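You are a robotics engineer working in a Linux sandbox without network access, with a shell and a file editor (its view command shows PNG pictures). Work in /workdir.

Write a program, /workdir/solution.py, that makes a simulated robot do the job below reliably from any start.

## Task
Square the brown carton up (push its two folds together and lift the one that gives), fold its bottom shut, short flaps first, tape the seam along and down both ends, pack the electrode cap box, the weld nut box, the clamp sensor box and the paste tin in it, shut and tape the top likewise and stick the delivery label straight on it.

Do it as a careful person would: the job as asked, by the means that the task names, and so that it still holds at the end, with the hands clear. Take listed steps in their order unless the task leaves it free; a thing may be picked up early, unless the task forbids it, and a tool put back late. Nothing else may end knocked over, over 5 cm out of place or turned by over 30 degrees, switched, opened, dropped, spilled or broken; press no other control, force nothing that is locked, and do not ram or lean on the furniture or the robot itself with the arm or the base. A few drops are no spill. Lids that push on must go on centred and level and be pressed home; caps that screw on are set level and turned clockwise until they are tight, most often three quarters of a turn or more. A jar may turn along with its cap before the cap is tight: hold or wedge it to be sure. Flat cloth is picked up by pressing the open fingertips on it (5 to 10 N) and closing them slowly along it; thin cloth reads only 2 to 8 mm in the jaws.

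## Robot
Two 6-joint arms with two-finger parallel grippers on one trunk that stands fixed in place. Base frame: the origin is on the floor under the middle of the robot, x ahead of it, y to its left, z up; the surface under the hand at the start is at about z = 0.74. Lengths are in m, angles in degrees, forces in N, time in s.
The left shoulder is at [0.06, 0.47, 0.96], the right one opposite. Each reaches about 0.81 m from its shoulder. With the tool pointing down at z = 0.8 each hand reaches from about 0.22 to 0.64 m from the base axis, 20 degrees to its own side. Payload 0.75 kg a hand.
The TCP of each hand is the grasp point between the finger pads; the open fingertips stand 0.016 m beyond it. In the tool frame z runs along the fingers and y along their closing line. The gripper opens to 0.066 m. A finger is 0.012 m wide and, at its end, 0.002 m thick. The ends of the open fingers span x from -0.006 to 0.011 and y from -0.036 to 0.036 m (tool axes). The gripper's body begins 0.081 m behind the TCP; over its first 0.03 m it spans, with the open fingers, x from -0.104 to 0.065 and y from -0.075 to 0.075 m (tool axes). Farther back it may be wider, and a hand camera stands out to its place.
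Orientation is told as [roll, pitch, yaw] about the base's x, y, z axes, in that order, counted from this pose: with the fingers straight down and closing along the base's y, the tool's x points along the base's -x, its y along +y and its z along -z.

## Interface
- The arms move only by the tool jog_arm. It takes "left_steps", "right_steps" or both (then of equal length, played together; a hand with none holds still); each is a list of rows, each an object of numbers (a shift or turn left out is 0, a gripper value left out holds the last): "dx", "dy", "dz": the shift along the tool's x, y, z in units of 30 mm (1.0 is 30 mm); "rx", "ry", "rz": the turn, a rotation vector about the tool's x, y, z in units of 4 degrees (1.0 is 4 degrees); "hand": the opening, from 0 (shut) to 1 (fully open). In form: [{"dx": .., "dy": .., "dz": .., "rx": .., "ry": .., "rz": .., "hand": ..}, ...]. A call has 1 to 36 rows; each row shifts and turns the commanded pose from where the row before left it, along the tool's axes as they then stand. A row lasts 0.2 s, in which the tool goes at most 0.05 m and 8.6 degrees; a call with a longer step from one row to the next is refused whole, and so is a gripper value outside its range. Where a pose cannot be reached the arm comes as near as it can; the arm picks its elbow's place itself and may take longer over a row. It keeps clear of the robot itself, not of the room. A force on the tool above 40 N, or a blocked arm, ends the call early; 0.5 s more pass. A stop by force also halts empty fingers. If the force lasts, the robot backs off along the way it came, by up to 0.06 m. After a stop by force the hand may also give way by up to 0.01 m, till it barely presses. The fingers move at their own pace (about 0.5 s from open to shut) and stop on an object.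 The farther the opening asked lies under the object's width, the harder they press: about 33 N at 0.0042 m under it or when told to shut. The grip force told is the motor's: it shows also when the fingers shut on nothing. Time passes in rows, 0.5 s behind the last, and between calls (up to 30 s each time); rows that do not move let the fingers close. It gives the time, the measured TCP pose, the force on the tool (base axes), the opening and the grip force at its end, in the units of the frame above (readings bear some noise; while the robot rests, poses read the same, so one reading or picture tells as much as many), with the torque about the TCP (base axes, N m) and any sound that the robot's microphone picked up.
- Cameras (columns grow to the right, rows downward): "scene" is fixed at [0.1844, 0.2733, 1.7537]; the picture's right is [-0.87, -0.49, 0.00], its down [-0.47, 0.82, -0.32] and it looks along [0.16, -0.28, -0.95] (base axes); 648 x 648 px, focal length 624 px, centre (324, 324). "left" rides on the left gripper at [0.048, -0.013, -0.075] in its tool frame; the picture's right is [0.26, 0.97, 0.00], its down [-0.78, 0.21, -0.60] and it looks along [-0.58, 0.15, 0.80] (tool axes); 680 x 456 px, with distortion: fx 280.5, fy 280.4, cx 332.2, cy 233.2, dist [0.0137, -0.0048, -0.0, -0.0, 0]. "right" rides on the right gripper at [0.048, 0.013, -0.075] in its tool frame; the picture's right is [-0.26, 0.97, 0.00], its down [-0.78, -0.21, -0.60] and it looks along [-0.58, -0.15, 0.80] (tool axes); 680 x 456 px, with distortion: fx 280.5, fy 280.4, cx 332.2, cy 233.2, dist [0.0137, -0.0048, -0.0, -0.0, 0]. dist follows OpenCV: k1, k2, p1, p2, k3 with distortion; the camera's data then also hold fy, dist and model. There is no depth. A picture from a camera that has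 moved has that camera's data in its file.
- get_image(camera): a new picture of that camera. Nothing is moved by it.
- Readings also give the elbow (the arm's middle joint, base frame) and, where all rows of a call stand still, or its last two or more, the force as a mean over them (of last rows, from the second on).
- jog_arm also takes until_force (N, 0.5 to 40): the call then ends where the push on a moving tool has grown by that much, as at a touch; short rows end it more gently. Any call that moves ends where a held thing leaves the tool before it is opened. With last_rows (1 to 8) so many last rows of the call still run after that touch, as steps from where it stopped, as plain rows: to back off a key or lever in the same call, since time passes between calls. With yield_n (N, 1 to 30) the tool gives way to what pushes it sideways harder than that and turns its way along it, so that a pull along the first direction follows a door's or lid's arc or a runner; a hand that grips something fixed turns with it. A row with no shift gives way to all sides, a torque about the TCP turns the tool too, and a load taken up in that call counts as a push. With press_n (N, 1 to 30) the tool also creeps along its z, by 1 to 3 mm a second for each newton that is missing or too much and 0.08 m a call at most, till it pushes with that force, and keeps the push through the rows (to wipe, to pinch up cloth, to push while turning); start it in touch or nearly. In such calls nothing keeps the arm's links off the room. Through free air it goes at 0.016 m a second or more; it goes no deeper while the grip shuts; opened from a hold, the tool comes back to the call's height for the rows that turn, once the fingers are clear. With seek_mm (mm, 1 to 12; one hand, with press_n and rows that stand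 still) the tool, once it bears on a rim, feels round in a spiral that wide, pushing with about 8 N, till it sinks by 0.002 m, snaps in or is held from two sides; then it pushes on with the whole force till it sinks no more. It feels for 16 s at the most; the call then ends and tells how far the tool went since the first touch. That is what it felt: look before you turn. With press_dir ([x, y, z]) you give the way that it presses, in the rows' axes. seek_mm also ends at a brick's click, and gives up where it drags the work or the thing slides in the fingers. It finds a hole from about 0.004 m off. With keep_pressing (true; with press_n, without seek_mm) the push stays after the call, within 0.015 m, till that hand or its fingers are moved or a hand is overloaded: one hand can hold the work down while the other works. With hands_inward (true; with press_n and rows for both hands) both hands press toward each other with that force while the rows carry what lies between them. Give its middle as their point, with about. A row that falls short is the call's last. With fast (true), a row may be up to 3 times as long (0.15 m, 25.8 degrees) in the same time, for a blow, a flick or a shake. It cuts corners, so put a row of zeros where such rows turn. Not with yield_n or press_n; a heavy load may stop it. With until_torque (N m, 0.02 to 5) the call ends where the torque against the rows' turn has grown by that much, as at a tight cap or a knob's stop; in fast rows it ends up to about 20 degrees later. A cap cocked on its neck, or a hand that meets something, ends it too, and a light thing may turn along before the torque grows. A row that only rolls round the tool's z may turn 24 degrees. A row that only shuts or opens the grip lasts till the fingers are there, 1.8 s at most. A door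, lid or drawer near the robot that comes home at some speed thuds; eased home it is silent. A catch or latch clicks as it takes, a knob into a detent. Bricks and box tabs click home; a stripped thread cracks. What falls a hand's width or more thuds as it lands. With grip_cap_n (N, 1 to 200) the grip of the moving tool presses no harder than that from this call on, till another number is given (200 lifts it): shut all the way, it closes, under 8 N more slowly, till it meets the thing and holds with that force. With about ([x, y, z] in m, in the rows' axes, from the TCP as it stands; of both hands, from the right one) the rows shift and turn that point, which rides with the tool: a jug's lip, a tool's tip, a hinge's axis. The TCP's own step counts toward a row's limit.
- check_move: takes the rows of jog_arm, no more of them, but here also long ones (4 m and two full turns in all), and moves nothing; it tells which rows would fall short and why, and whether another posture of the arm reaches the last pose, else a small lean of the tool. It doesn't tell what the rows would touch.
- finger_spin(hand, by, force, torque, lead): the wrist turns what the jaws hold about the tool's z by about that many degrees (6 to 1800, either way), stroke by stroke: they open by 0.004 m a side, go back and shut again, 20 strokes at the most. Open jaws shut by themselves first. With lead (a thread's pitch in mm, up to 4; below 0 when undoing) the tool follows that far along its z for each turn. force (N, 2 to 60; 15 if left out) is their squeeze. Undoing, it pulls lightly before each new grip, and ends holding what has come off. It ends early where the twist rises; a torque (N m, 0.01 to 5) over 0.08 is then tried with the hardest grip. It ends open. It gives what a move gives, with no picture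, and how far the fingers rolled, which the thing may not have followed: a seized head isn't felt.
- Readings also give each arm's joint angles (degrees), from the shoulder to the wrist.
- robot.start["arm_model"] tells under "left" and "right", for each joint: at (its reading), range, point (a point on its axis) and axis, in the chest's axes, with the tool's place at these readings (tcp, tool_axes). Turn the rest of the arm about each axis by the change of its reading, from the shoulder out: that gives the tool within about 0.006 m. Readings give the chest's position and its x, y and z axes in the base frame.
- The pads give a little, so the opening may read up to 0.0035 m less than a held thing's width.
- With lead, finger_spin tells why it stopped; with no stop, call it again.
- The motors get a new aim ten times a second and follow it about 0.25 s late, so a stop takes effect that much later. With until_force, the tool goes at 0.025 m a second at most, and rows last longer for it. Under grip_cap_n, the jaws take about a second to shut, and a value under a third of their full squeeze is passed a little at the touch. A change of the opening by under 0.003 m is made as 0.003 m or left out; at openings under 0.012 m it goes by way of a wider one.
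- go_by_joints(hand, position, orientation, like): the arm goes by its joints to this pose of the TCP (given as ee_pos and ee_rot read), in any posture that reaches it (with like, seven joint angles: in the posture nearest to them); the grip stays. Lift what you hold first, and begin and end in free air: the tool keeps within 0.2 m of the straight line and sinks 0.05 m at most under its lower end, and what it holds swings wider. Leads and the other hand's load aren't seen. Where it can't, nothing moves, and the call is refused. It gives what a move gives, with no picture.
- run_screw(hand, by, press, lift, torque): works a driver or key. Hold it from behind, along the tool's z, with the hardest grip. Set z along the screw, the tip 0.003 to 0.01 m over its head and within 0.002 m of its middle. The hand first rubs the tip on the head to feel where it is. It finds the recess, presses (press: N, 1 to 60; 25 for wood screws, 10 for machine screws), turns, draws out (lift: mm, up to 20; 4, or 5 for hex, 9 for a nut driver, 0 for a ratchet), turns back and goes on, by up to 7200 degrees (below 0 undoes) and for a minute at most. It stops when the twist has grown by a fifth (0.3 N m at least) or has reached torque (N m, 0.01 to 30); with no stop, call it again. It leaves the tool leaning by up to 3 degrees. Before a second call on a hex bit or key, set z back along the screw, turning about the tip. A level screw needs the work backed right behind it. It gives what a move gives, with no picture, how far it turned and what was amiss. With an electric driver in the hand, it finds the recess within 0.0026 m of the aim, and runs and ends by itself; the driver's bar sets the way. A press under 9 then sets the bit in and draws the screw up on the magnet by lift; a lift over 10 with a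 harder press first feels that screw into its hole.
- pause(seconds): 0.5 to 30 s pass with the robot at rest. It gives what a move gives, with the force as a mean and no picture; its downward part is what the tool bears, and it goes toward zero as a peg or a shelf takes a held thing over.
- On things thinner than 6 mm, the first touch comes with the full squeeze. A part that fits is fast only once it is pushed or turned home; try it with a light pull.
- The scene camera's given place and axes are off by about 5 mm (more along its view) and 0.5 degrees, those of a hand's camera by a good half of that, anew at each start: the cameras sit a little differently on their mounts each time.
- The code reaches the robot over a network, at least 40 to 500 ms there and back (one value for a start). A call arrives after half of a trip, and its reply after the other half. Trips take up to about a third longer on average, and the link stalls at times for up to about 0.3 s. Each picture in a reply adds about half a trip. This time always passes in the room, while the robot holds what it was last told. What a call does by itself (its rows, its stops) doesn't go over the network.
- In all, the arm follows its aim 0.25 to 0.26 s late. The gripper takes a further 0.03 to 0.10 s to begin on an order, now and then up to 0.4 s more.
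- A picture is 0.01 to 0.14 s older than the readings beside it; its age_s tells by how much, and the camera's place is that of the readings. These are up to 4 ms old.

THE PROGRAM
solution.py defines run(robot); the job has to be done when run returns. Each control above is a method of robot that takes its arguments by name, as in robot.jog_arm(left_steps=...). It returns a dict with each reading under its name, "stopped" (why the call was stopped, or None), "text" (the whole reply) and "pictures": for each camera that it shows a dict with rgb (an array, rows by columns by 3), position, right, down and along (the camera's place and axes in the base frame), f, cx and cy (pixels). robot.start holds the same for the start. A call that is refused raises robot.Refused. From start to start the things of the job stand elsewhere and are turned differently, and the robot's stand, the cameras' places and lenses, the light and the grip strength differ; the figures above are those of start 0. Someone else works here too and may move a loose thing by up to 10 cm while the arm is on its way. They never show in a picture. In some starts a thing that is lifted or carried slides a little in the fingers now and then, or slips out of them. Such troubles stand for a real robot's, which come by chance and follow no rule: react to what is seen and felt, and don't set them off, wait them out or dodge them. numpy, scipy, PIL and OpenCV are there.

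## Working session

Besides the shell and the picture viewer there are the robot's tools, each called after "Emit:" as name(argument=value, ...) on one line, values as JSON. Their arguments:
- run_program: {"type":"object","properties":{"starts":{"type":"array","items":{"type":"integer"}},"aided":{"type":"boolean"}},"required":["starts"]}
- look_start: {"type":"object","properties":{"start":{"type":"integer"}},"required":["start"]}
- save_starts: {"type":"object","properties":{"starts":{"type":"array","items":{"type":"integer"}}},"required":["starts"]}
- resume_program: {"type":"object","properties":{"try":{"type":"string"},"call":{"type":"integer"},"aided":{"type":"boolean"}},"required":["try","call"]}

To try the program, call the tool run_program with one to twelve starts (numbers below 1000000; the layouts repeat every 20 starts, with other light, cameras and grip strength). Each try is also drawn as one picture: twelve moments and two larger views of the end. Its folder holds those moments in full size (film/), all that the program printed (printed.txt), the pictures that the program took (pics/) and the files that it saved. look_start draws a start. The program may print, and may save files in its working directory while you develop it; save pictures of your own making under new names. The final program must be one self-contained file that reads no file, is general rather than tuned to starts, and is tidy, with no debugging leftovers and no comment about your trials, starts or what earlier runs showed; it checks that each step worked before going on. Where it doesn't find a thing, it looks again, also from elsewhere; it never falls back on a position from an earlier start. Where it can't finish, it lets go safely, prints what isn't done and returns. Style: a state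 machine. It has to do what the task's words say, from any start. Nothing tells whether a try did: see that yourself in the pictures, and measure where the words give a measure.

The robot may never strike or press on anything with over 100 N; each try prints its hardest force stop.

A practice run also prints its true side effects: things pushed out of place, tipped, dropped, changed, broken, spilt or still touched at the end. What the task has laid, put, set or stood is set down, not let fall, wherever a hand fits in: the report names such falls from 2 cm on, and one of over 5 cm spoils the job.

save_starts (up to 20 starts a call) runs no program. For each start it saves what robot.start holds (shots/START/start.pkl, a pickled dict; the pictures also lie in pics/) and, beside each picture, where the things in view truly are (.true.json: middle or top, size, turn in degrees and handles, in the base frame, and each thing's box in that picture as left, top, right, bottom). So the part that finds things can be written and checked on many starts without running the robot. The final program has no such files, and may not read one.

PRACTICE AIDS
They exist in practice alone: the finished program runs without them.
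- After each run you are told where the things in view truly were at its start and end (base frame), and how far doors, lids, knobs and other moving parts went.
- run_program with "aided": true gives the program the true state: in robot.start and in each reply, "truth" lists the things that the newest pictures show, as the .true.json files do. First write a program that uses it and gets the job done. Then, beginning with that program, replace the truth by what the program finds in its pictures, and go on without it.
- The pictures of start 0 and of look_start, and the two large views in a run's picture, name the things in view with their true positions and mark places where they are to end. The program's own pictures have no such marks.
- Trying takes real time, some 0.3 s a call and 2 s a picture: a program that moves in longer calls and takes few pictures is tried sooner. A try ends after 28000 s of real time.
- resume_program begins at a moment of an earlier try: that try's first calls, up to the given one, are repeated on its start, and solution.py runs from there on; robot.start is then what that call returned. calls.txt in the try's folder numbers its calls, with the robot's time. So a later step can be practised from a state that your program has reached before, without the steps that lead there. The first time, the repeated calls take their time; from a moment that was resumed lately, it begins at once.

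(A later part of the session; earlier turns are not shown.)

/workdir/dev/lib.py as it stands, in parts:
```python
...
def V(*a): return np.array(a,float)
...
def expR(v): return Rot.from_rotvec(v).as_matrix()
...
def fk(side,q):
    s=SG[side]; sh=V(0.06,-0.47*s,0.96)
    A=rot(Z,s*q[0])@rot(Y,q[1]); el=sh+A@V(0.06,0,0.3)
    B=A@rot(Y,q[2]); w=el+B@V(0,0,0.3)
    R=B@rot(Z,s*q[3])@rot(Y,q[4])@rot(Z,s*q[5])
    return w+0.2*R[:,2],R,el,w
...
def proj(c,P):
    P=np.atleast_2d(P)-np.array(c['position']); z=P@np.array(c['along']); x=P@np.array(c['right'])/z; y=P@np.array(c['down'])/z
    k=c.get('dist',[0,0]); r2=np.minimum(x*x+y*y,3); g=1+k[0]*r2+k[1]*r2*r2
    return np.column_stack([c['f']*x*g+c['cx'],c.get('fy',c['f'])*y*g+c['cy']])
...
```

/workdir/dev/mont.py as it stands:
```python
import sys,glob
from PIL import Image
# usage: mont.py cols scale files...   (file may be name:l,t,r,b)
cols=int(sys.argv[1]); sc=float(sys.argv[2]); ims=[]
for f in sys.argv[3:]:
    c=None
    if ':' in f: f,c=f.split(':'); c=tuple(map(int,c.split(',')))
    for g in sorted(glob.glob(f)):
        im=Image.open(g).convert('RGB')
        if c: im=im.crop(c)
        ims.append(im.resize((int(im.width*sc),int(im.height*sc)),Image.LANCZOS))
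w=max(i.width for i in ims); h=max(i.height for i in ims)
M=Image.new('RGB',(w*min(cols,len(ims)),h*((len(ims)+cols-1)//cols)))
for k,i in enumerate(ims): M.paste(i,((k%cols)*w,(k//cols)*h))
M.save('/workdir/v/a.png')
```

View /workdir/v/a.png

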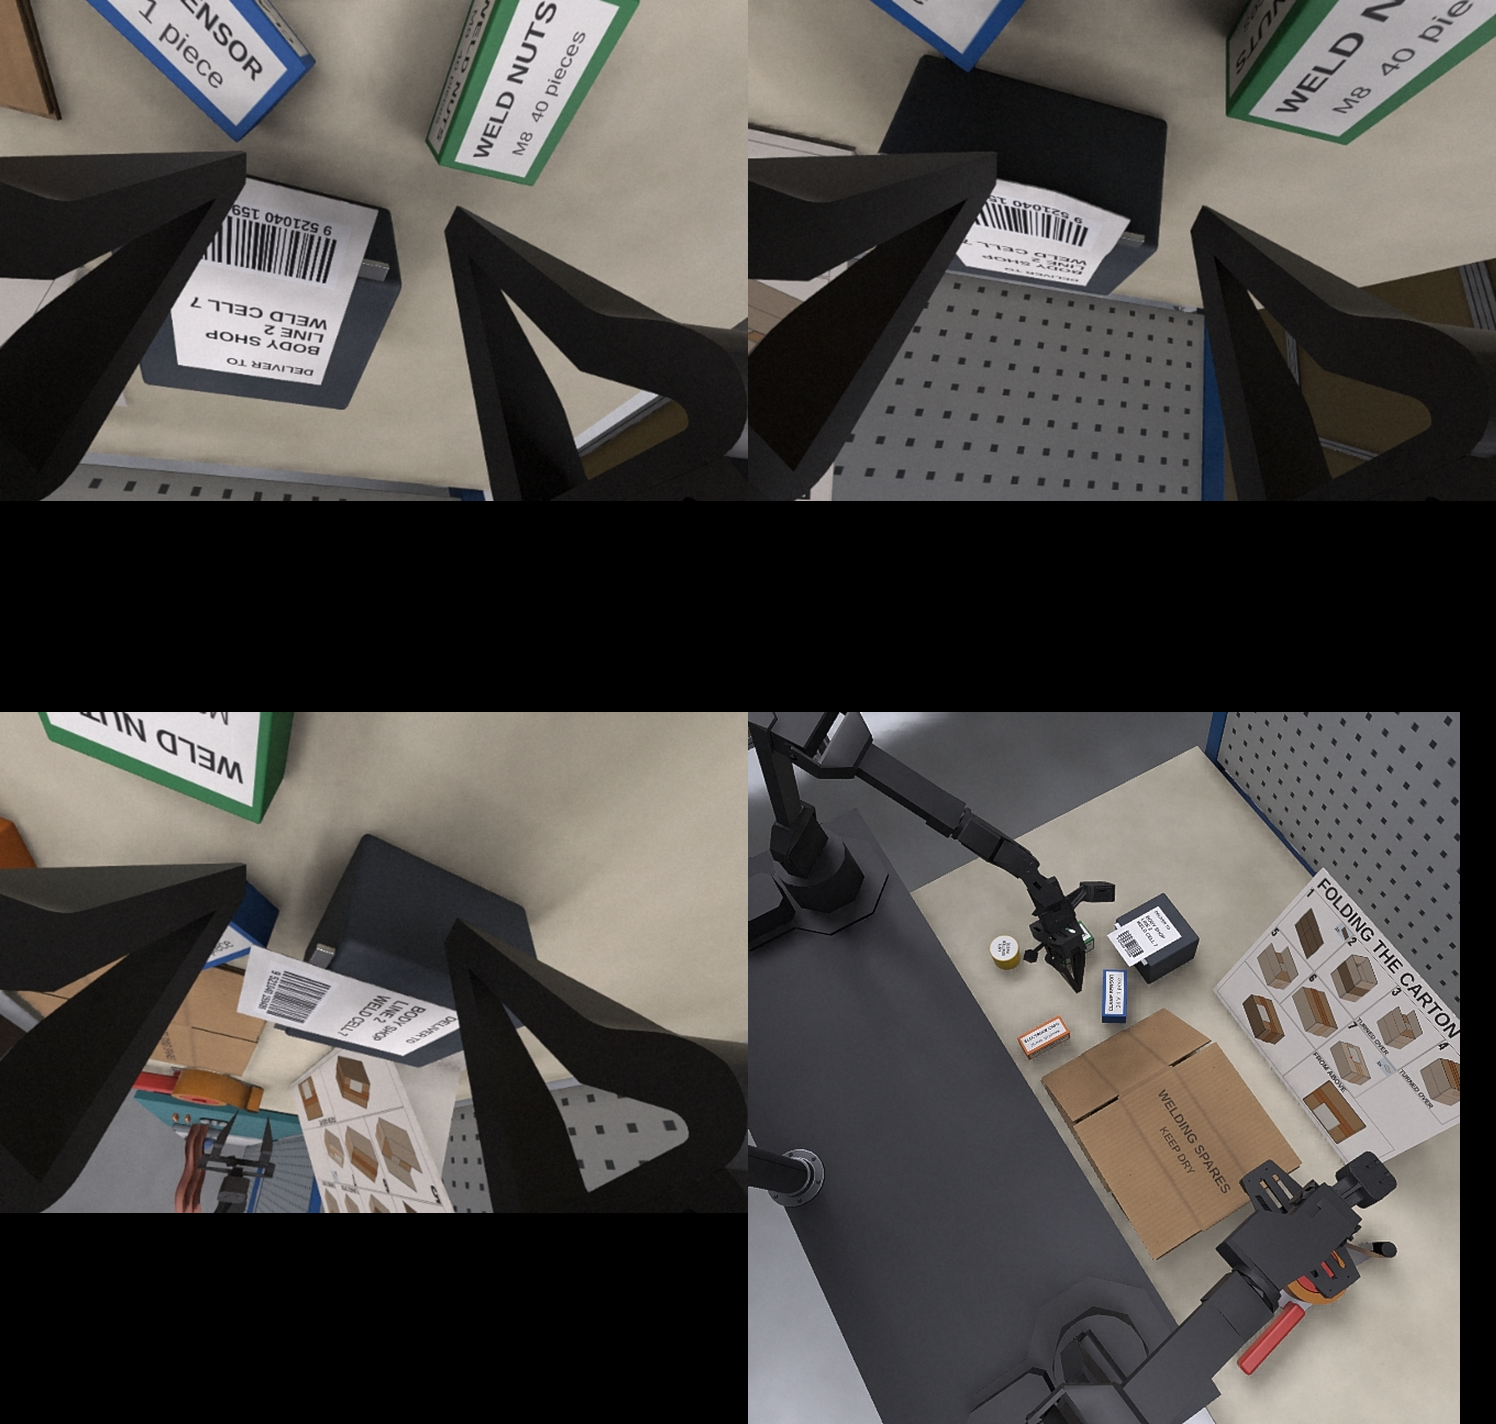

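```bash
cd /workdir; python3 dev/mont.py 2 1.1 runs/004_start7/r[0-3].png; cat runs/013_start7/printed.txt | tail -20; cat runs/012_start7/solution.py | sed -n '/^def run/,$p'
```

```text
 t29 L[333,-23,752] F[5,-3,-4] R[327,-261,913] F[-7,-12,-2] C[0.339,-0.188,0.746] -92.0 1  Lw:109
 t31 L[333,-23,752] F[5,-3,-4] R[329,-272,923] F[9,5,-2] C[0.341,-0.166,0.745] -92.0 1  Lw:96
 t33 L[326,-26,753] F[3,-3,-4] R[324,-292,957] F[1,0,-6] C[0.337,-0.159,0.742] -91.0 0  Lw:41
wait t39 L[326,-26,753] F[2,-3,-3] R[324,-291,959] F[1,2,-5] C[0.337,-0.159,0.742] -91.0 0  Lw:41
wait t45 L[326,-27,753] F[1,-4,-3] R[325,-291,960] F[2,2,-3] C[0.337,-0.159,0.742] -91.0 0  Lw:41
wait t51 L[326,-27,754] F[1,-2,-3] R[325,-291,961] F[3,2,-3] C[0.337,-0.159,0.742] -91.0 0  Lw:41
 t53 L[325,21,901] F[8,-10,-5] R[326,-449,1010] F[4,1,-2] C[0.337,-0.159,0.742] -91.0 0  Lw:41
def run(robot):
    d=D3(robot,7,11)
    d.pic('scene')
    x=0.325;yl=-0.045
    yB=yl-0.24+0.004
    def R_(a,dl):
        c=V(x,yB-0.17*np.cos(np.radians(a)),0.7435+0.17*np.sin(np.radians(a)))
        u=unit(V(x,yB+0.24,0.7435)-c)
        return tip(c+V(0,-0.005,-0.010)+u*dl/1000,rpy(10-a*0.15,0,0))
    for a,dl,l in ((8,26,-7),(12,20,-5),(16,15,-2),(22,10,1),(30,8,4),(45,6,5),(60,5,6),(75,5,6)):
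        d.go(right=R_(a,dl),left=tip((x,yl+l/1000,0.741),rpy(-30-max(0,a-45)/4,0,0)),v=0.008); d.st(a)
    for a in (90,100):
        d.go(right=R_(a,5),left=tip((x,yl+0.008,0.745),rpy(-42,0,0)),v=0.008); d.st(a)
    d.pics('a')
    for a in (85,70,55):
        d.go(right=R_(a,0),v=0.008); d.st(a)
    d.take(robot.pause(seconds=10)); d.st('wait')
    d.pics('b')
```

View /workdir/v/a.png

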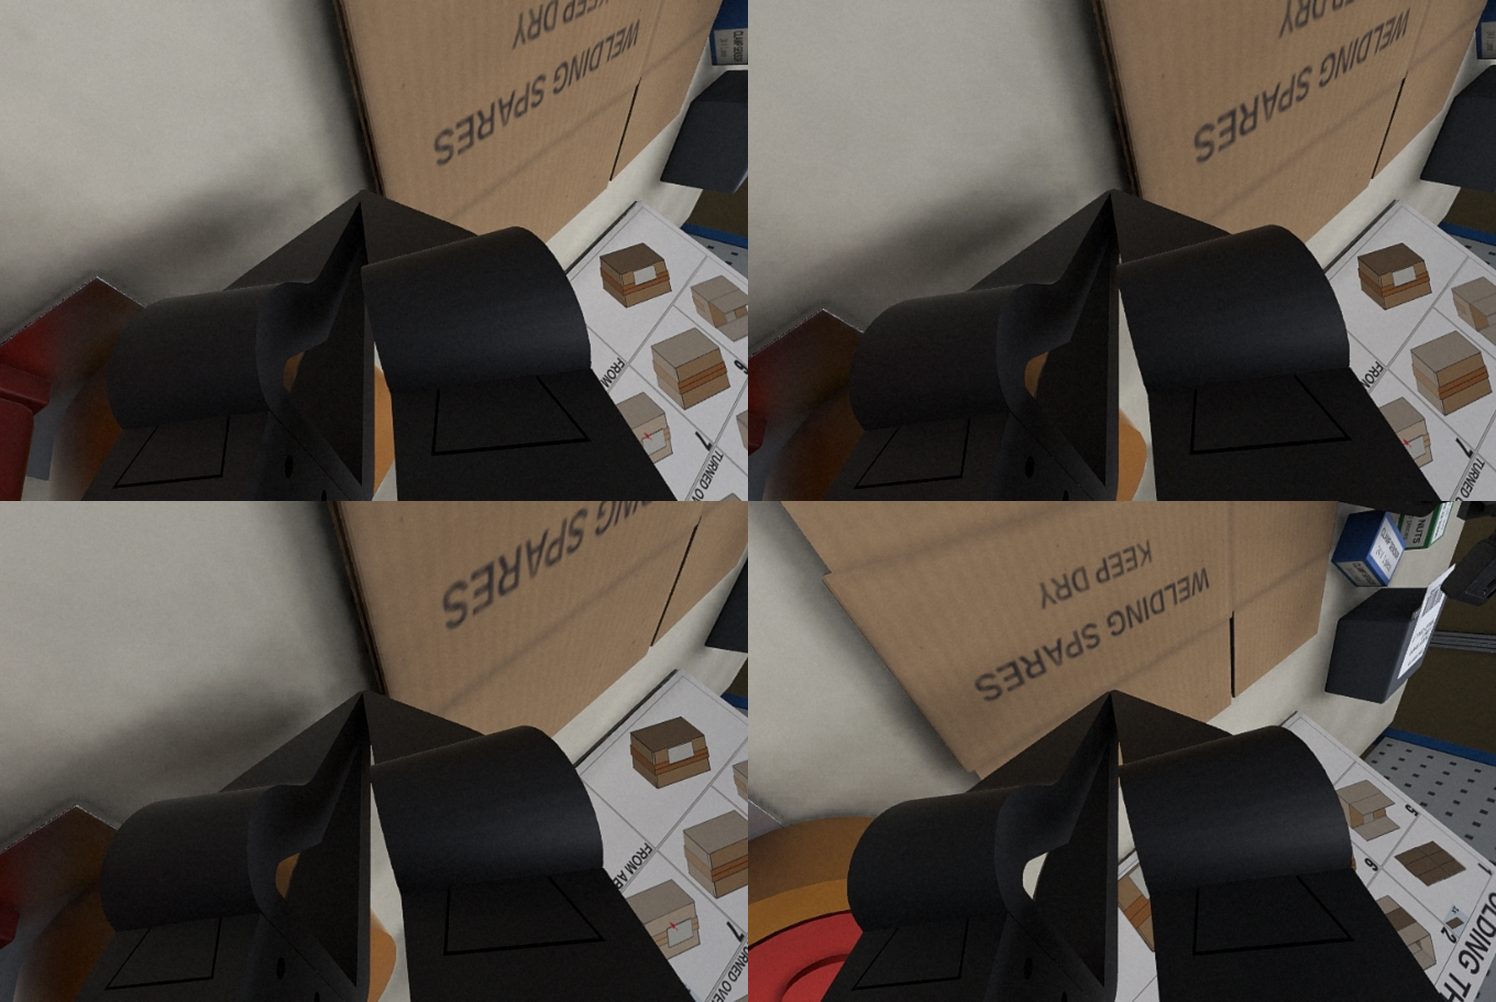

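```bash
cd /workdir; ls runs/002_start7/pics runs/003_start7/pics | head -40; python3 dev/mont.py 5 0.42 runs/006_start7/right*.png
```

```text
runs/002_start7/pics:
000_left.json
000_left.png
000_right.json
000_right.png
000_scene.json
000_scene.png
026_scene.json
026_scene.png
027_left.json
027_left.png
028_right.json
028_right.png

runs/003_start7/pics:
000_left.json
000_left.png
000_right.json
000_right.png
000_scene.json
000_scene.png
003_right.json
003_right.png
004_left.json
004_left.png
007_right.json
007_right.png
008_left.json
008_left.png
011_right.json
011_right.png
012_left.json
012_left.png
015_right.json
015_right.png
018_right.json
018_right.png
020_right.json
020_right.png
```

View /workdir/v/a.png

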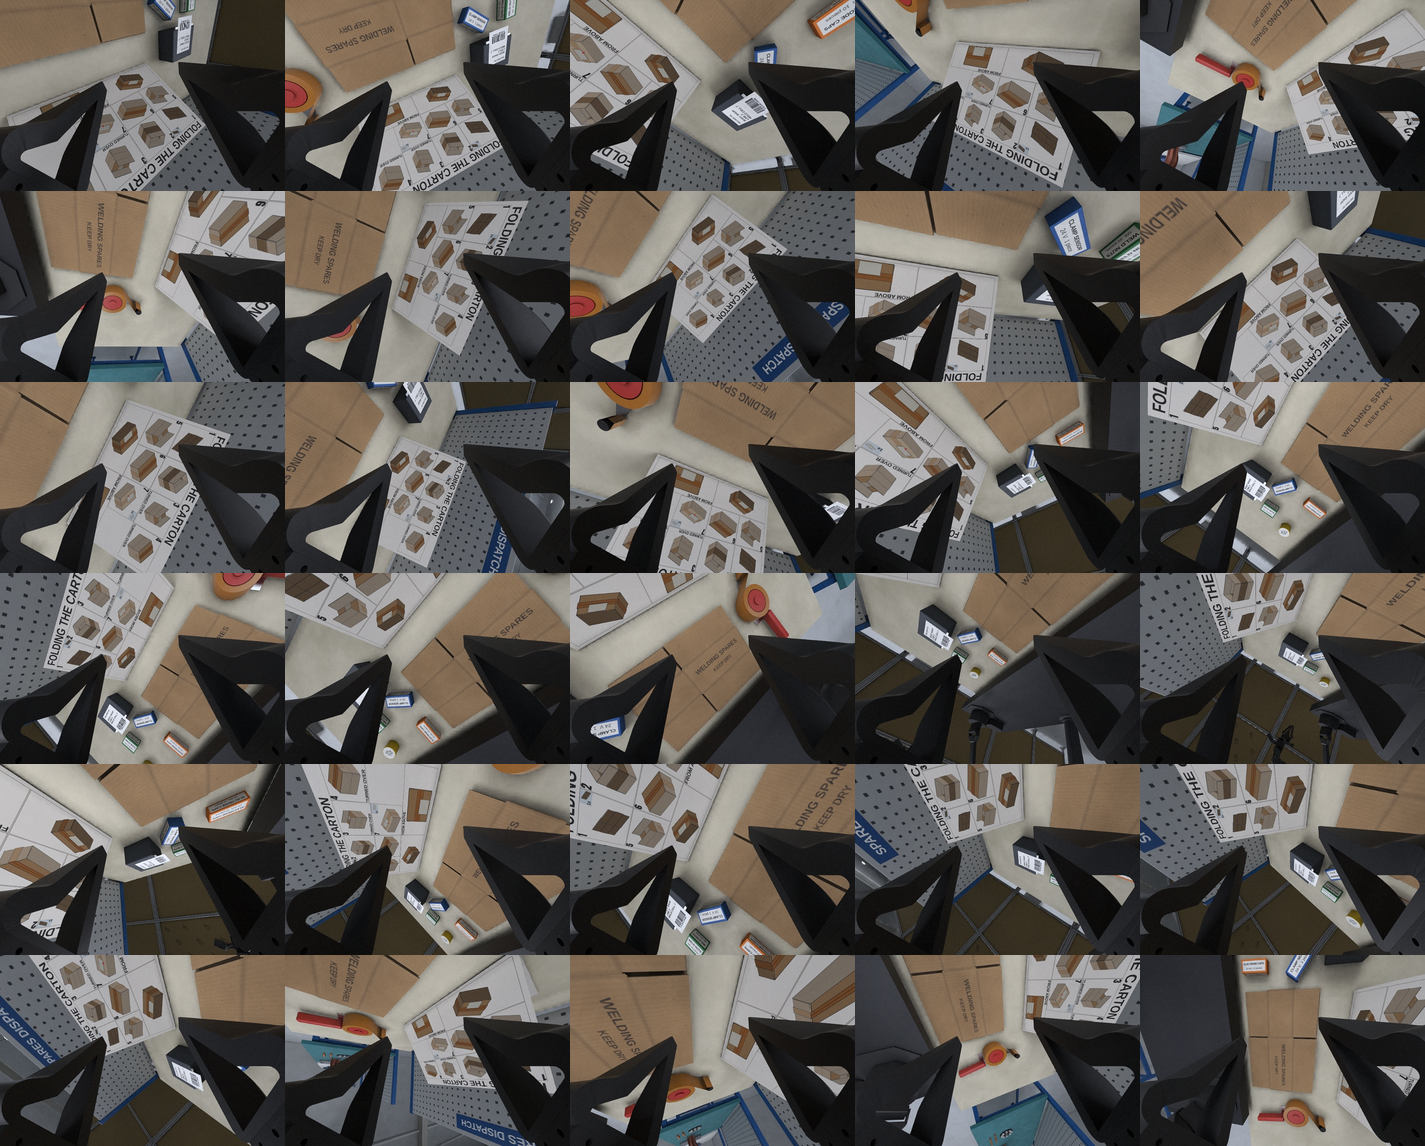

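```bash
cd /workdir; python3 - <<'E'
import cv2,numpy as np
a=cv2.imread('runs/002_start7/pics/028_right.png')[::-1,::-1]; b=cv2.imread('runs/006_start7/right03.png')[::-1,::-1]; c=cv2.imread('runs/006_start7/right01.png')[::-1,::-1]; d=cv2.imread('runs/006_start7/right22.png')[::-1,::-1]
im=np.vstack([np.hstack([a,b]),np.hstack([c,d])])
cv2.imwrite('v/a.png',cv2.resize(im,None,fx=1.2,fy=1.2,interpolation=cv2.INTER_CUBIC))
E
```

```text
(no output)
```

View /workdir/v/a.png

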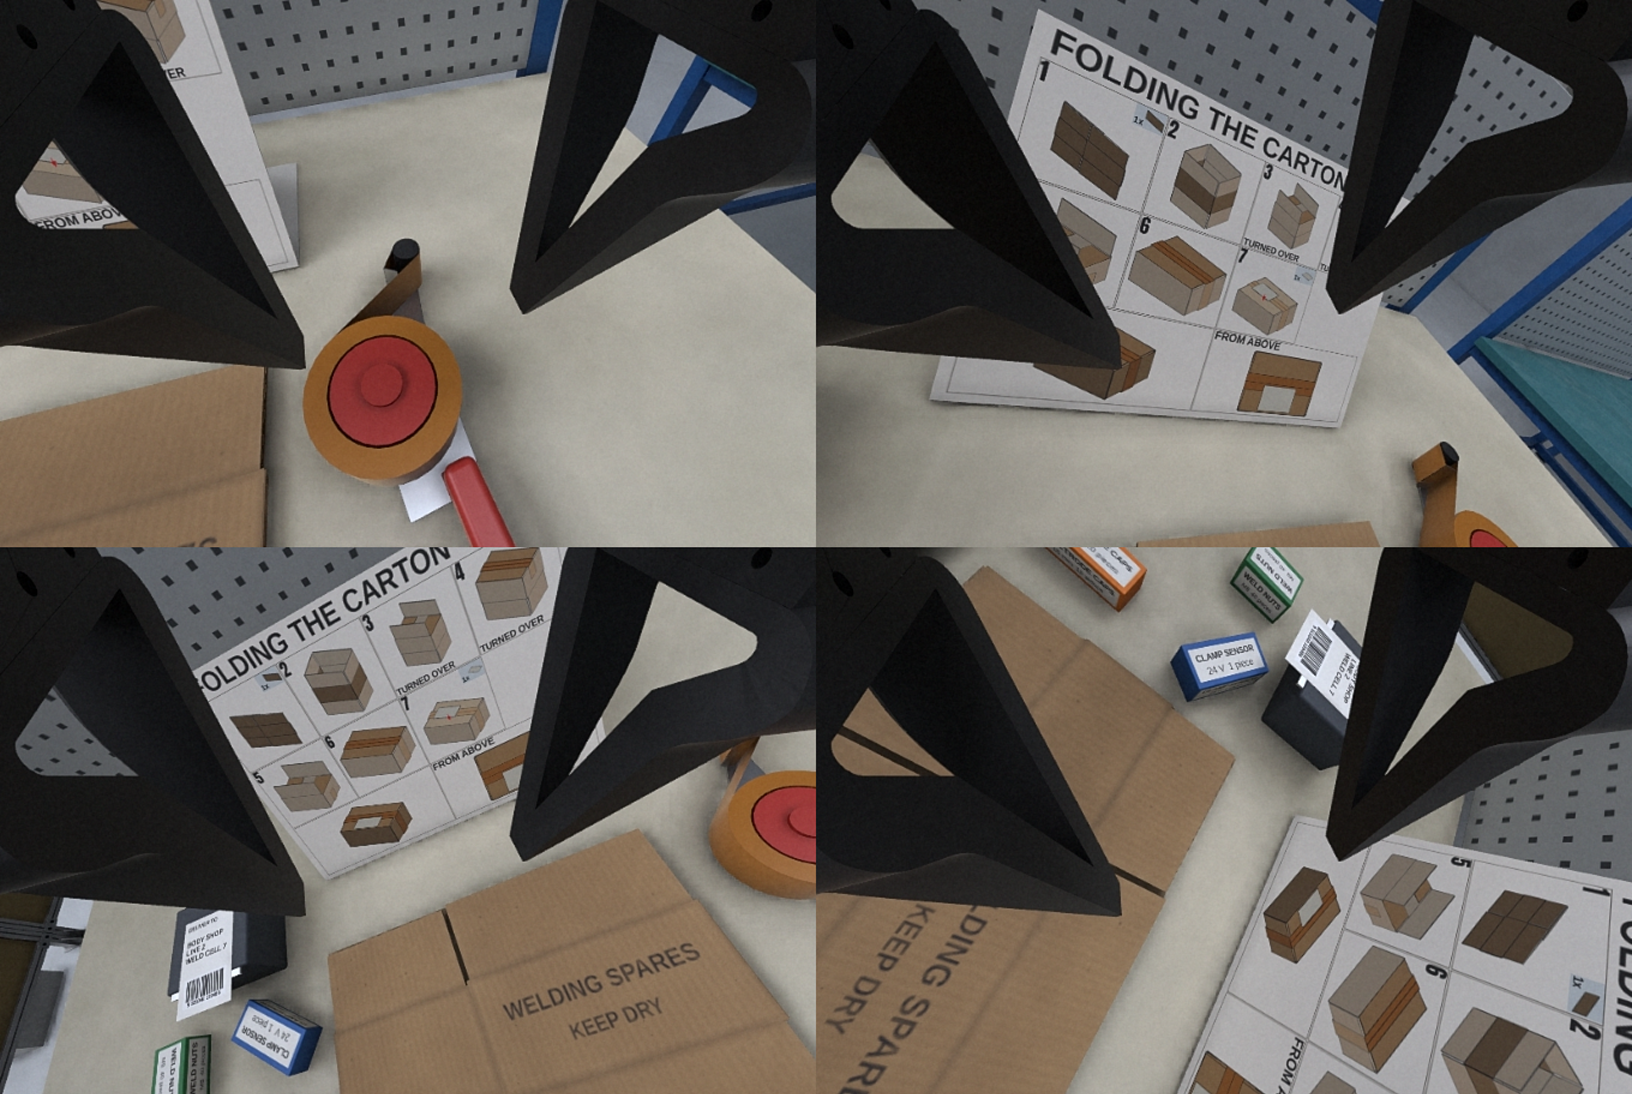

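```bash
cd /workdir; cat dev/fit2.py; echo ------; cat dev/sfm.py; ls runs/006_start7 | grep -v png | grep -v 'right\|left'
```

```text
from lib import *
import sys
from scipy.optimize import least_squares
def grav(a,q):
    def U(q):
        p,R,e,w=fk(a,q); return 9.81*(0.8*(e[2]+.96)/2*1+0.9*(e[2]+w[2])/2+0.75*(w+R@V(-0.015,0,0.095))[2])
    return np.array([(U(q+np.eye(6)[k]*.01)-U(q))/np.radians(.01) for k in range(6)])
for D in sys.argv[1:]:
  F,cp,cR,cp0,cR0,good,P,rd=pickle.load(open(D+'/sfm.out','rb'))
  I=[(a,i) for a in SG for i,f in enumerate(F) if '/'+a in f and good[i]>70]
  Q={i:np.delete(rd[i][a+'_joint angles'],2) for a,i in I}
  G={i:grav(a,Q[i]) for a,i in I}
  for mode in ('off','off+grav','off+grav+sin'):
    def res(x,out=False):
        r=[]
        for a,i in I:
            y=x[7:37] if a=='left' else x[37:]
            q=Q[i]; dq=y[:6].copy()
            if 'grav' in mode: dq+=y[12:18]*G[i]
            if 'sin' in mode: dq+=y[18:24]*np.sin(np.radians(q))+y[24:30]*np.cos(np.radians(q))
            p0,Ra=fk(a,q)[:2];p1,Rb=fk(a,q+dq)[:2]
            c=Ra.T@(cp0[i]-p0)+y[6:9]/1000; C=expR(np.radians(y[9:12]))@Ra.T@cR0[i]
            Rg=expR(np.radians(x[3:6])); o=V(.4,-.1,.9)
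            r.append(np.r_[1000*(p1+Rb@c-(o+(1+x[6]/100)*Rg@(cp[i]-o)+x[:3]/1000)),np.degrees(logR(Rb@C@(Rg@cR[i]).T))*6])
        r=np.array(r)
        return r if out else np.r_[r.ravel(),x*0.03]
    s=least_squares(res,np.zeros(67),loss='soft_l1'); x=s.x; r=res(x,True)
    print(D,mode,'gauge',x[:7].round(1))
    for a,y in(('left',x[7:37]),('right',x[37:])):
        m=np.array([b==a for b,_ in I]); print('  ',a,'res mm',r[m,:3].std(0).round(1),'deg',(r[m,3:].std(0)/6).round(2),'off',y[:6].round(1),'mount',y[6:12].round(1),'grav',y[12:18].round(2))
------
from lib import *
import sys,glob
from scipy.optimize import least_squares
from scipy.sparse import lil_matrix
D=sys.argv[1]
F=sorted(glob.glob(D+'/right*.pkl'))+sorted(glob.glob(D+'/left*.pkl'))+[D+'/scene.pkl']
S=[pickle.load(open(f,'rb')) for f in F]
sift=cv2.SIFT_create(contrastThreshold=0.02)
def norm(c,uv):
    K=np.array([[c['f'],0,c['cx']],[0,c.get('fy',c['f']),c['cy']],[0,0,1]])
    return cv2.undistortPoints(uv.reshape(-1,1,2).astype(float),K,np.array(c.get('dist',np.zeros(5)),float)).reshape(-1,2)
KP=[];DS=[];C0=[]
for c,r,_ in S:
    g=cv2.cvtColor(c['rgb'],cv2.COLOR_RGB2GRAY)
    m=cv2.erode((cv2.GaussianBlur(g,(0,0),6)>70).astype(np.uint8),np.ones((5,5)))
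    k,ds=sift.detectAndCompute(g,m); uv=np.array([p.pt for p in k])-0.25+0.5
    ds=np.sqrt(ds/ds.sum(1,keepdims=True)).astype(np.float32)
    n=norm(c,uv); R=np.column_stack([c['right'],c['down'],c['along']]); u,_,vt=np.linalg.svd(R); R=u@vt
    KP.append(n);DS.append(ds);C0.append((np.array(c['position']),R))
bf=cv2.BFMatcher(); par={}
def find(x):
    while par.setdefault(x,x)!=x: x=par[x]
    return x
def rays(i,idx): 
    v=np.c_[KP[i][idx],np.ones(len(idx))]@C0[i][1].T; return v/np.linalg.norm(v,axis=1,keepdims=True)
for i in range(len(S)):
    for j in range(i):
        m=[a for a,b in bf.knnMatch(DS[i],DS[j],k=2) if a.distance<0.72*b.distance]
        if len(m)<12: continue
        ia=np.array([a.queryIdx for a in m]);ib=np.array([a.trainIdx for a in m])
        a,b=rays(i,ia),rays(j,ib)
        def hit(o,v):
            t=(0.76-o[2])/np.minimum(v[:,2],-1e-3); return o+t[:,None]*v
        E,ok=cv2.findEssentialMat(KP[i][ia],KP[j][ib],np.eye(3),cv2.RANSAC,0.999,1.0/280)
        if E is None or ok.sum()<12: continue
        ok=ok.ravel()>0
        for x,y in zip(ia[ok],ib[ok]): par[find((i,x))]=find((j,y))
T={}
for x in list(par): T.setdefault(find(x),[]).append(x)
T=[t for t in T.values() if len(t)>=3 and len({i for i,_ in t})==len(t)]
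def tri(t,C):
    A=np.zeros((3,3));b=np.zeros(3)
    for i,k in t:
        v=unit(C[i][1]@np.r_[KP[i][k],1]);M=np.eye(3)-np.outer(v,v);A+=M;b+=M@C[i][0]
    return np.linalg.solve(A+1e-9*np.eye(3),b),np.linalg.eigvalsh(A)[0]
P=[tri(t,C0) for t in T]
keep=[k for k,(p,e) in enumerate(P) if e>0.02 and 0.1<p[0]<0.82 and 0.65<p[2]<1.05 and abs(p[1])<0.7]
T=[T[k] for k in keep];P=np.array([P[k][0] for k in keep])
ci=np.array([i for t in T for i,_ in t]);pi=np.array([n for n,t in enumerate(T) for _ in t]);ob=np.array([KP[i][k] for t in T for i,k in t])
print(len(T),len(ob),np.bincount(ci,minlength=len(S)))
N=len(S);cp=np.array([c[0] for c in C0]);cR=np.array([c[1] for c in C0]);cp0=cp.copy();cR0=cR.copy()
import scipy.sparse as sp, scipy.sparse.linalg as sl
def skew(v):
    M=np.zeros(v.shape[:-1]+(3,3));M[...,0,1]=-v[...,2];M[...,0,2]=v[...,1];M[...,1,0]=v[...,2];M[...,1,2]=-v[...,0];M[...,2,0]=-v[...,1];M[...,2,1]=v[...,0];return M
for it,sc in enumerate([20]*4+[8]*4+[3]*5+[1.5]*6+[0.7]*10):
    dv=P[pi]-cp[ci]; x=np.einsum('nji,nj->ni',cR[ci],dv); e=(x[:,:2]/x[:,2:]-ob)*280
    Jx=np.zeros((len(x),2,3));Jx[:,0,0]=Jx[:,1,1]=1/x[:,2];Jx[:,:,2]=-x[:,:2]/x[:,2:]**2;Jx*=280
    JP=Jx@cR[ci].transpose(0,2,1);JR=JP@skew(dv)
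    w=1/np.sqrt(1+(e**2).sum(1)/sc**2)*(x[:,2]>0.05)
    J=np.concatenate([-JP,JR,JP],2)*w[:,None,None]
    cols=np.concatenate([ci[:,None]*6+np.arange(6),N*6+pi[:,None]*3+np.arange(3)],1)
    A=sp.csr_matrix((J.ravel(),(np.repeat(np.arange(2*len(x)),9),np.repeat(cols,2,0).ravel())),shape=(2*len(x),6*N+3*len(P)))
    pw=np.r_[np.tile([1/0.03]*3+[1/0.2]*3,N),np.full(3*len(P),3.)]
    pr=np.r_[np.c_[cp-cp0,[logR(a@b.T) for a,b in zip(cR,cR0)]].ravel(),np.zeros(3*len(P))]
    dx=sl.spsolve((A.T@A+sp.diags(pw**2)).tocsc(),-(A.T@(e*w[:,None]).ravel())-pw**2*pr)
    dc=dx[:6*N].reshape(N,6);cp+=dc[:,:3];cR=np.array([expR(a)@b for a,b in zip(dc[:,3:],cR)]);P+=dx[6*N:].reshape(-1,3)
en=np.linalg.norm(e,axis=1);print('median',np.median(en),(en<1).mean())
good=np.bincount(ci[en<1],minlength=N)
pickle.dump((F,cp,cR,cp0,cR0,good,P,[s[1] for s in S]),open(D+'/sfm.out','wb'))
for i in range(0,N,3): print(F[i][-11:-4],good[i],np.round((cp[i]-cp0[i])*1000),np.round(np.degrees(logR(cR[i]@cR0[i].T)),1))
calls.txt
film
pics
printed.txt
scene.pkl
sfm.out
solution.py
```

```bash
cd /workdir/dev; python3 fit2.py ../runs/006_start7 ../runs/006_start5 | head -30; python3 - <<'E'
import pickle,numpy as np
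for i in range(6):
    c,r,t=pickle.load(open('/workdir/runs/003_start7/a%d.pkl'%i,'rb')); print(np.round(c['position'],3),np.round(c['along'],2),r['right_ee_pos'],r['right_ee_rot'])
print({k:v for k,v in c.items() if k!='rgb'})
E
```

```text
../runs/006_start7 off gauge [-1.8 -1.9 -2.5 -0.2  0.6  0.   0.6]
   left res mm [0.3 0.3 0.4] deg [0.05 0.07 0.04] off [-0.3  0.1  0.1  0.7  0.7 -7.9] mount [-3.9 -0.8  1.1 -0.2 -0.2 -7.7] grav [-0.  0.  0. -0. -0.  0.]
   right res mm [0.5 0.4 0.4] deg [0.05 0.06 0.05] off [-0.9 -0.1  0.2  2.9  0.4  0.1] mount [ 1.6 -4.1 -1.1  0.4 -0.3 -3.7] grav [0. 0. 0. 0. 0. 0.]
../runs/006_start7 off+grav gauge [-1.3 -1.9 -1.7 -0.2  0.5  0.   0.7]
   left res mm [0.3 0.3 0.4] deg [0.05 0.06 0.03] off [-0.3 -0.   0.1  0.6  0.8 -6.4] mount [-3.5  0.3  0.9 -0.2 -0.2 -6.2] grav [ 0.   -0.    0.03  0.37  0.09  0.15]
   right res mm [0.4 0.3 0.3] deg [0.05 0.06 0.05] off [-1.  -0.1  0.4  2.9  0.4  3.2] mount [ 2.1 -6.8 -1.4  0.4 -0.3 -6.9] grav [0.   0.   0.07 0.28 0.07 0.12]
../runs/006_start7 off+grav+sin gauge [-1.7 -2.2 -1.8 -0.2  0.6  0.   0.5]
   left res mm [0.3 0.3 0.4] deg [0.05 0.05 0.03] off [-0.2  0.3  0.2  0.7  0.6 -4. ] mount [-3.2  2.1  1.1 -0.2 -0.2 -3.9] grav [-0.    0.04  0.04  0.35  0.19  0.16]
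   right res mm [0.4 0.3 0.3] deg [0.04 0.06 0.04] off [-0.8  0.1  1.   2.8  0.   1.5] mount [ 1.8 -5.3 -1.8  0.4 -0.3 -5.1] grav [ 0.    0.01  0.17  0.36  0.2  -0.2 ]
../runs/006_start5 off gauge [-1.9 -1.7  3.9 -0.1  0.4  0.1  1.5]
   left res mm [0.5 0.6 0.6] deg [0.05 0.09 0.04] off [-1.3 -0.7 -0.   5.1  0.1  4.7] mount [ 2.   7.8 -4.   0.1  0.1  6. ] grav [-0.  0. -0.  0.  0.  0.]
   right res mm [0.5 0.5 0.5] deg [0.12 0.08 0.04] off [-0.5 -0.4  0.1  0.4  1.5 11.1] mount [  6.8 -15.3  -2.7   0.2   0.  -12.9] grav [0. 0. 0. 0. 0. 0.]
../runs/006_start5 off+grav gauge [-1.2 -1.4  5.  -0.1  0.2  0.1  1.7]
   left res mm [0.5 0.6 0.5] deg [0.06 0.06 0.04] off [-1.4 -0.8  0.5  5.1  0.1  3. ] mount [ 2.2  6.2 -4.7  0.1  0.1  4.4] grav [-0.   -0.01  0.17  0.19  0.12 -0.35]
   right res mm [0.5 0.5 0.5] deg [0.08 0.06 0.05] off [-0.5 -0.4  0.2  0.4  1.5 12.4] mount [  6.9 -16.7  -3.4   0.3   0.  -14.4] grav [-0.    0.01  0.08  0.57  0.18  0.08]
../runs/006_start5 off+grav+sin gauge [-2.  -1.6  4.6 -0.2  0.3  0.1  1.4]
   left res mm [0.4 0.4 0.4] deg [0.06 0.04 0.04] off [-0.9 -0.9  1.3  5.1 -0.2  1.3] mount [ 1.7  4.5 -4.4  0.1  0.1  2.5] grav [ 0.   -0.05  0.38  0.17  0.24 -0.22]
   right res mm [0.4 0.4 0.5] deg [0.07 0.06 0.03] off [-0.2 -0.2  0.7  0.3  1.1  6.6] mount [  6.9 -10.9  -3.5   0.2   0.1  -8.4] grav [-0.    0.07  0.08  0.4   0.42  0.22]
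[ 0.48  -0.546  0.946] [ 0.57 -0.14 -0.81] [0.5268, -0.5576, 0.8704] [0.6, 0.5, 0.1]
[ 0.522 -0.547  0.914] [ 0.35 -0.14 -0.93] [0.5501, -0.5587, 0.8293] [0.7, 14.8, -0.1]
[ 0.51  -0.636  0.888] [ 0.16  0.58 -0.8 ] [0.5241, -0.5873, 0.814] [-0.7, -0.4, 90.0]
[ 0.524 -0.482  0.89 ] [-0.14 -0.57 -0.81] [0.5136, -0.5296, 0.8146] [0.8, 0.5, -89.6]
[ 0.57  -0.588  0.895] [-0.49  0.35 -0.8 ] [0.5279, -0.5586, 0.8203] [-0.4, -0.4, 159.2]
[ 0.32  -0.666  0.916] [ 0.16  0.58 -0.8 ] [0.3346, -0.6175, 0.8413] [-0.8, -0.4, 89.9]
{'position': array([ 0.3201, -0.6661,  0.9156]), 'right': array([-0.9658,  0.2589, -0.0092]), 'down': array([0.2006, 0.7698, 0.6059]), 'along': array([ 0.1638,  0.5835, -0.7955]), 'f': 280.5, 'cx': 332.2, 'cy': 233.2, 'fy': 280.4, 'dist': array([ 0.0137, -0.0048, -0.    , -0.    ,  0.    ]), 'model': 'radial', 'age_s': 0.035}
```

```bash
cd /workdir/dev; cat >> lib.py <<'E'
CAL={7:{'left':(V(-0.3,0.1,0.1,0.7,0.7,-7.9),V(-3.9,-0.8,1.1,-0.2,-0.2,-7.7)),'right':(V(-0.9,-0.1,0.2,2.9,0.4,0.1),V(1.6,-4.1,-1.1,0.4,-0.3,-3.7))},
     5:{'left':(V(-1.3,-0.7,0,5.1,0.1,4.7),V(2,7.8,-4,0.1,0.1,6.)),'right':(V(-0.5,-0.4,0.1,0.4,1.5,11.1),V(6.8,-15.3,-2.7,0.2,0,-12.9))}}
def tcam(start,a,c,r):
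    dq,y=CAL[start][a]; q=np.delete(r[a+'_joint angles'],2); p0,Ra=fk(a,q)[:2]; p1,Rb=fk(a,q+dq)[:2]
    R=np.column_stack([c['right'],c['down'],c['along']]); u,_,vt=np.linalg.svd(R); R=u@vt
    P=p1+Rb@(Ra.T@(c['position']-p0)+y[:3]/1000); C=Rb@expR(np.radians(y[3:]))@Ra.T@R
    return dict(c,position=P,right=C[:,0],down=C[:,1],along=C[:,2])
def ortho(c,o,ex,ey,w,h,s):
    u,v=np.meshgrid(np.arange(w),np.arange(h)); P=o+s*(u.reshape(-1,1)*ex+v.reshape(-1,1)*ey)
    m=(proj(c,P)-0.5).astype(np.float32).reshape(h,w,2)
    return cv2.remap(c['rgb'],m[...,0],m[...,1],cv2.INTER_CUBIC)
E
python3 - <<'E'
from lib import *
ims=[]
for i in (0,1,2,3,4,5):
    c,r,t=pickle.load(open('/workdir/runs/003_start7/a%d.pkl'%i,'rb')); c=tcam(7,'right',c,r)
    im=ortho(c,V(0.54,-0.50,0.795),-Y,-X,440,440,0.00025).copy()
    for k in range(0,440,40): 
        im[k,::4]=(0,255,0); im[::4,k]=(0,255,0)
    ims.append(im)
cv2.imwrite('../v/a.png',np.vstack([np.hstack(ims[:3]),np.hstack(ims[3:])])[:,:,::-1])
E
```

```text
(no output)
```

View /workdir/v/a.png

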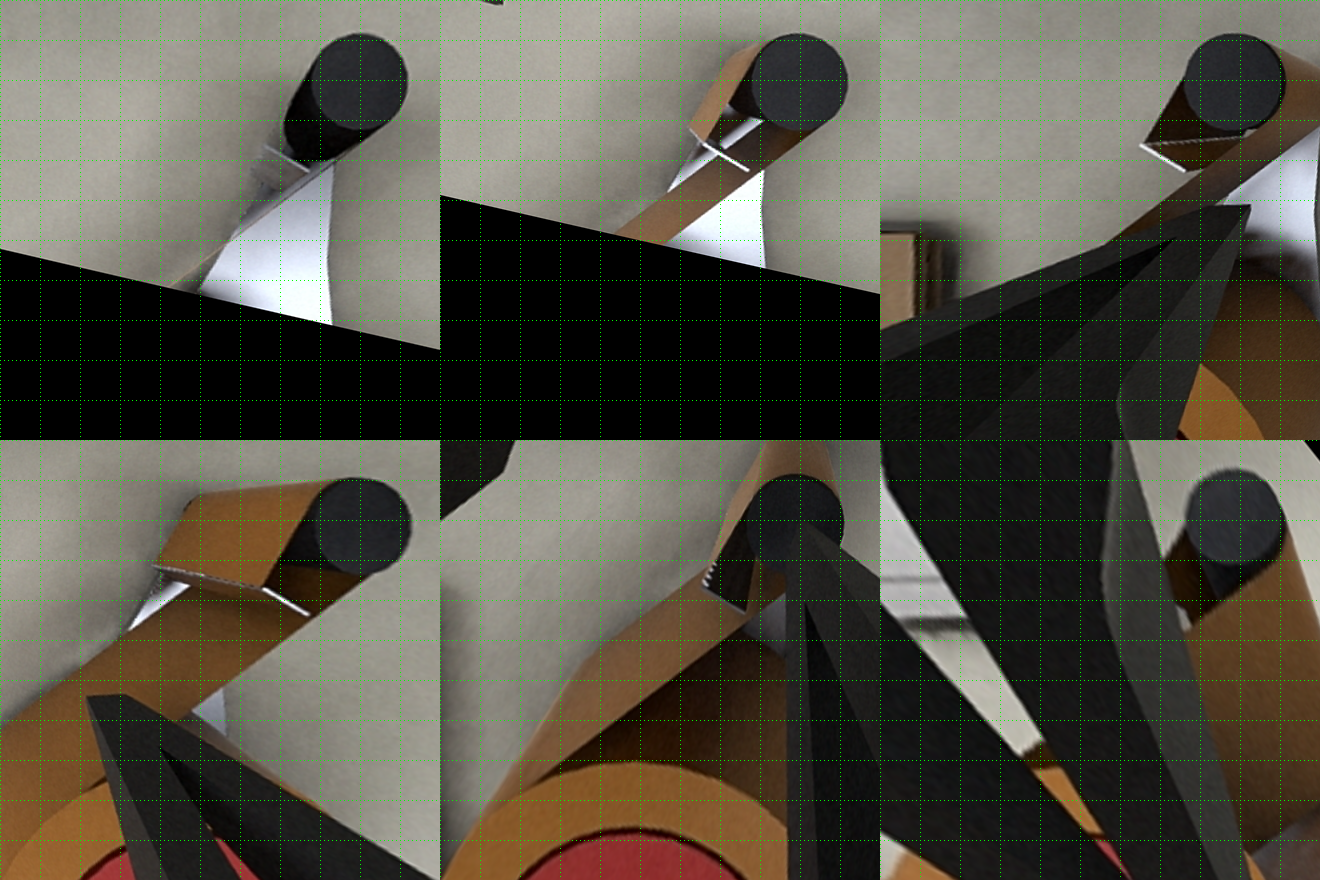

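```bash
cd /workdir/dev; python3 - <<'E'
from lib import *
ims=[]
for f,z in (('003_start7/a5',0.795),('003_start7/a5',0.781),('006_start7/right26',0.781),('006_start7/right28',0.781),('006_start7/right04',0.795),('006_start7/right29',0.781)):
    c,r,t=pickle.load(open('/workdir/runs/%s.pkl'%f,'rb')); c=tcam(7,'right',c,r)
    im=ortho(c,V(0.55,-0.48,z),-Y,-X,280,680,0.0005).copy()
    for k in range(0,680,40): 
        im[k,::4]=(0,255,0); im[::4,k%280]=(0,255,0)
    ims.append(im)
cv2.imwrite('../v/a.png',np.hstack(ims)[:,:,::-1])
E
```

```text
(no output)
```

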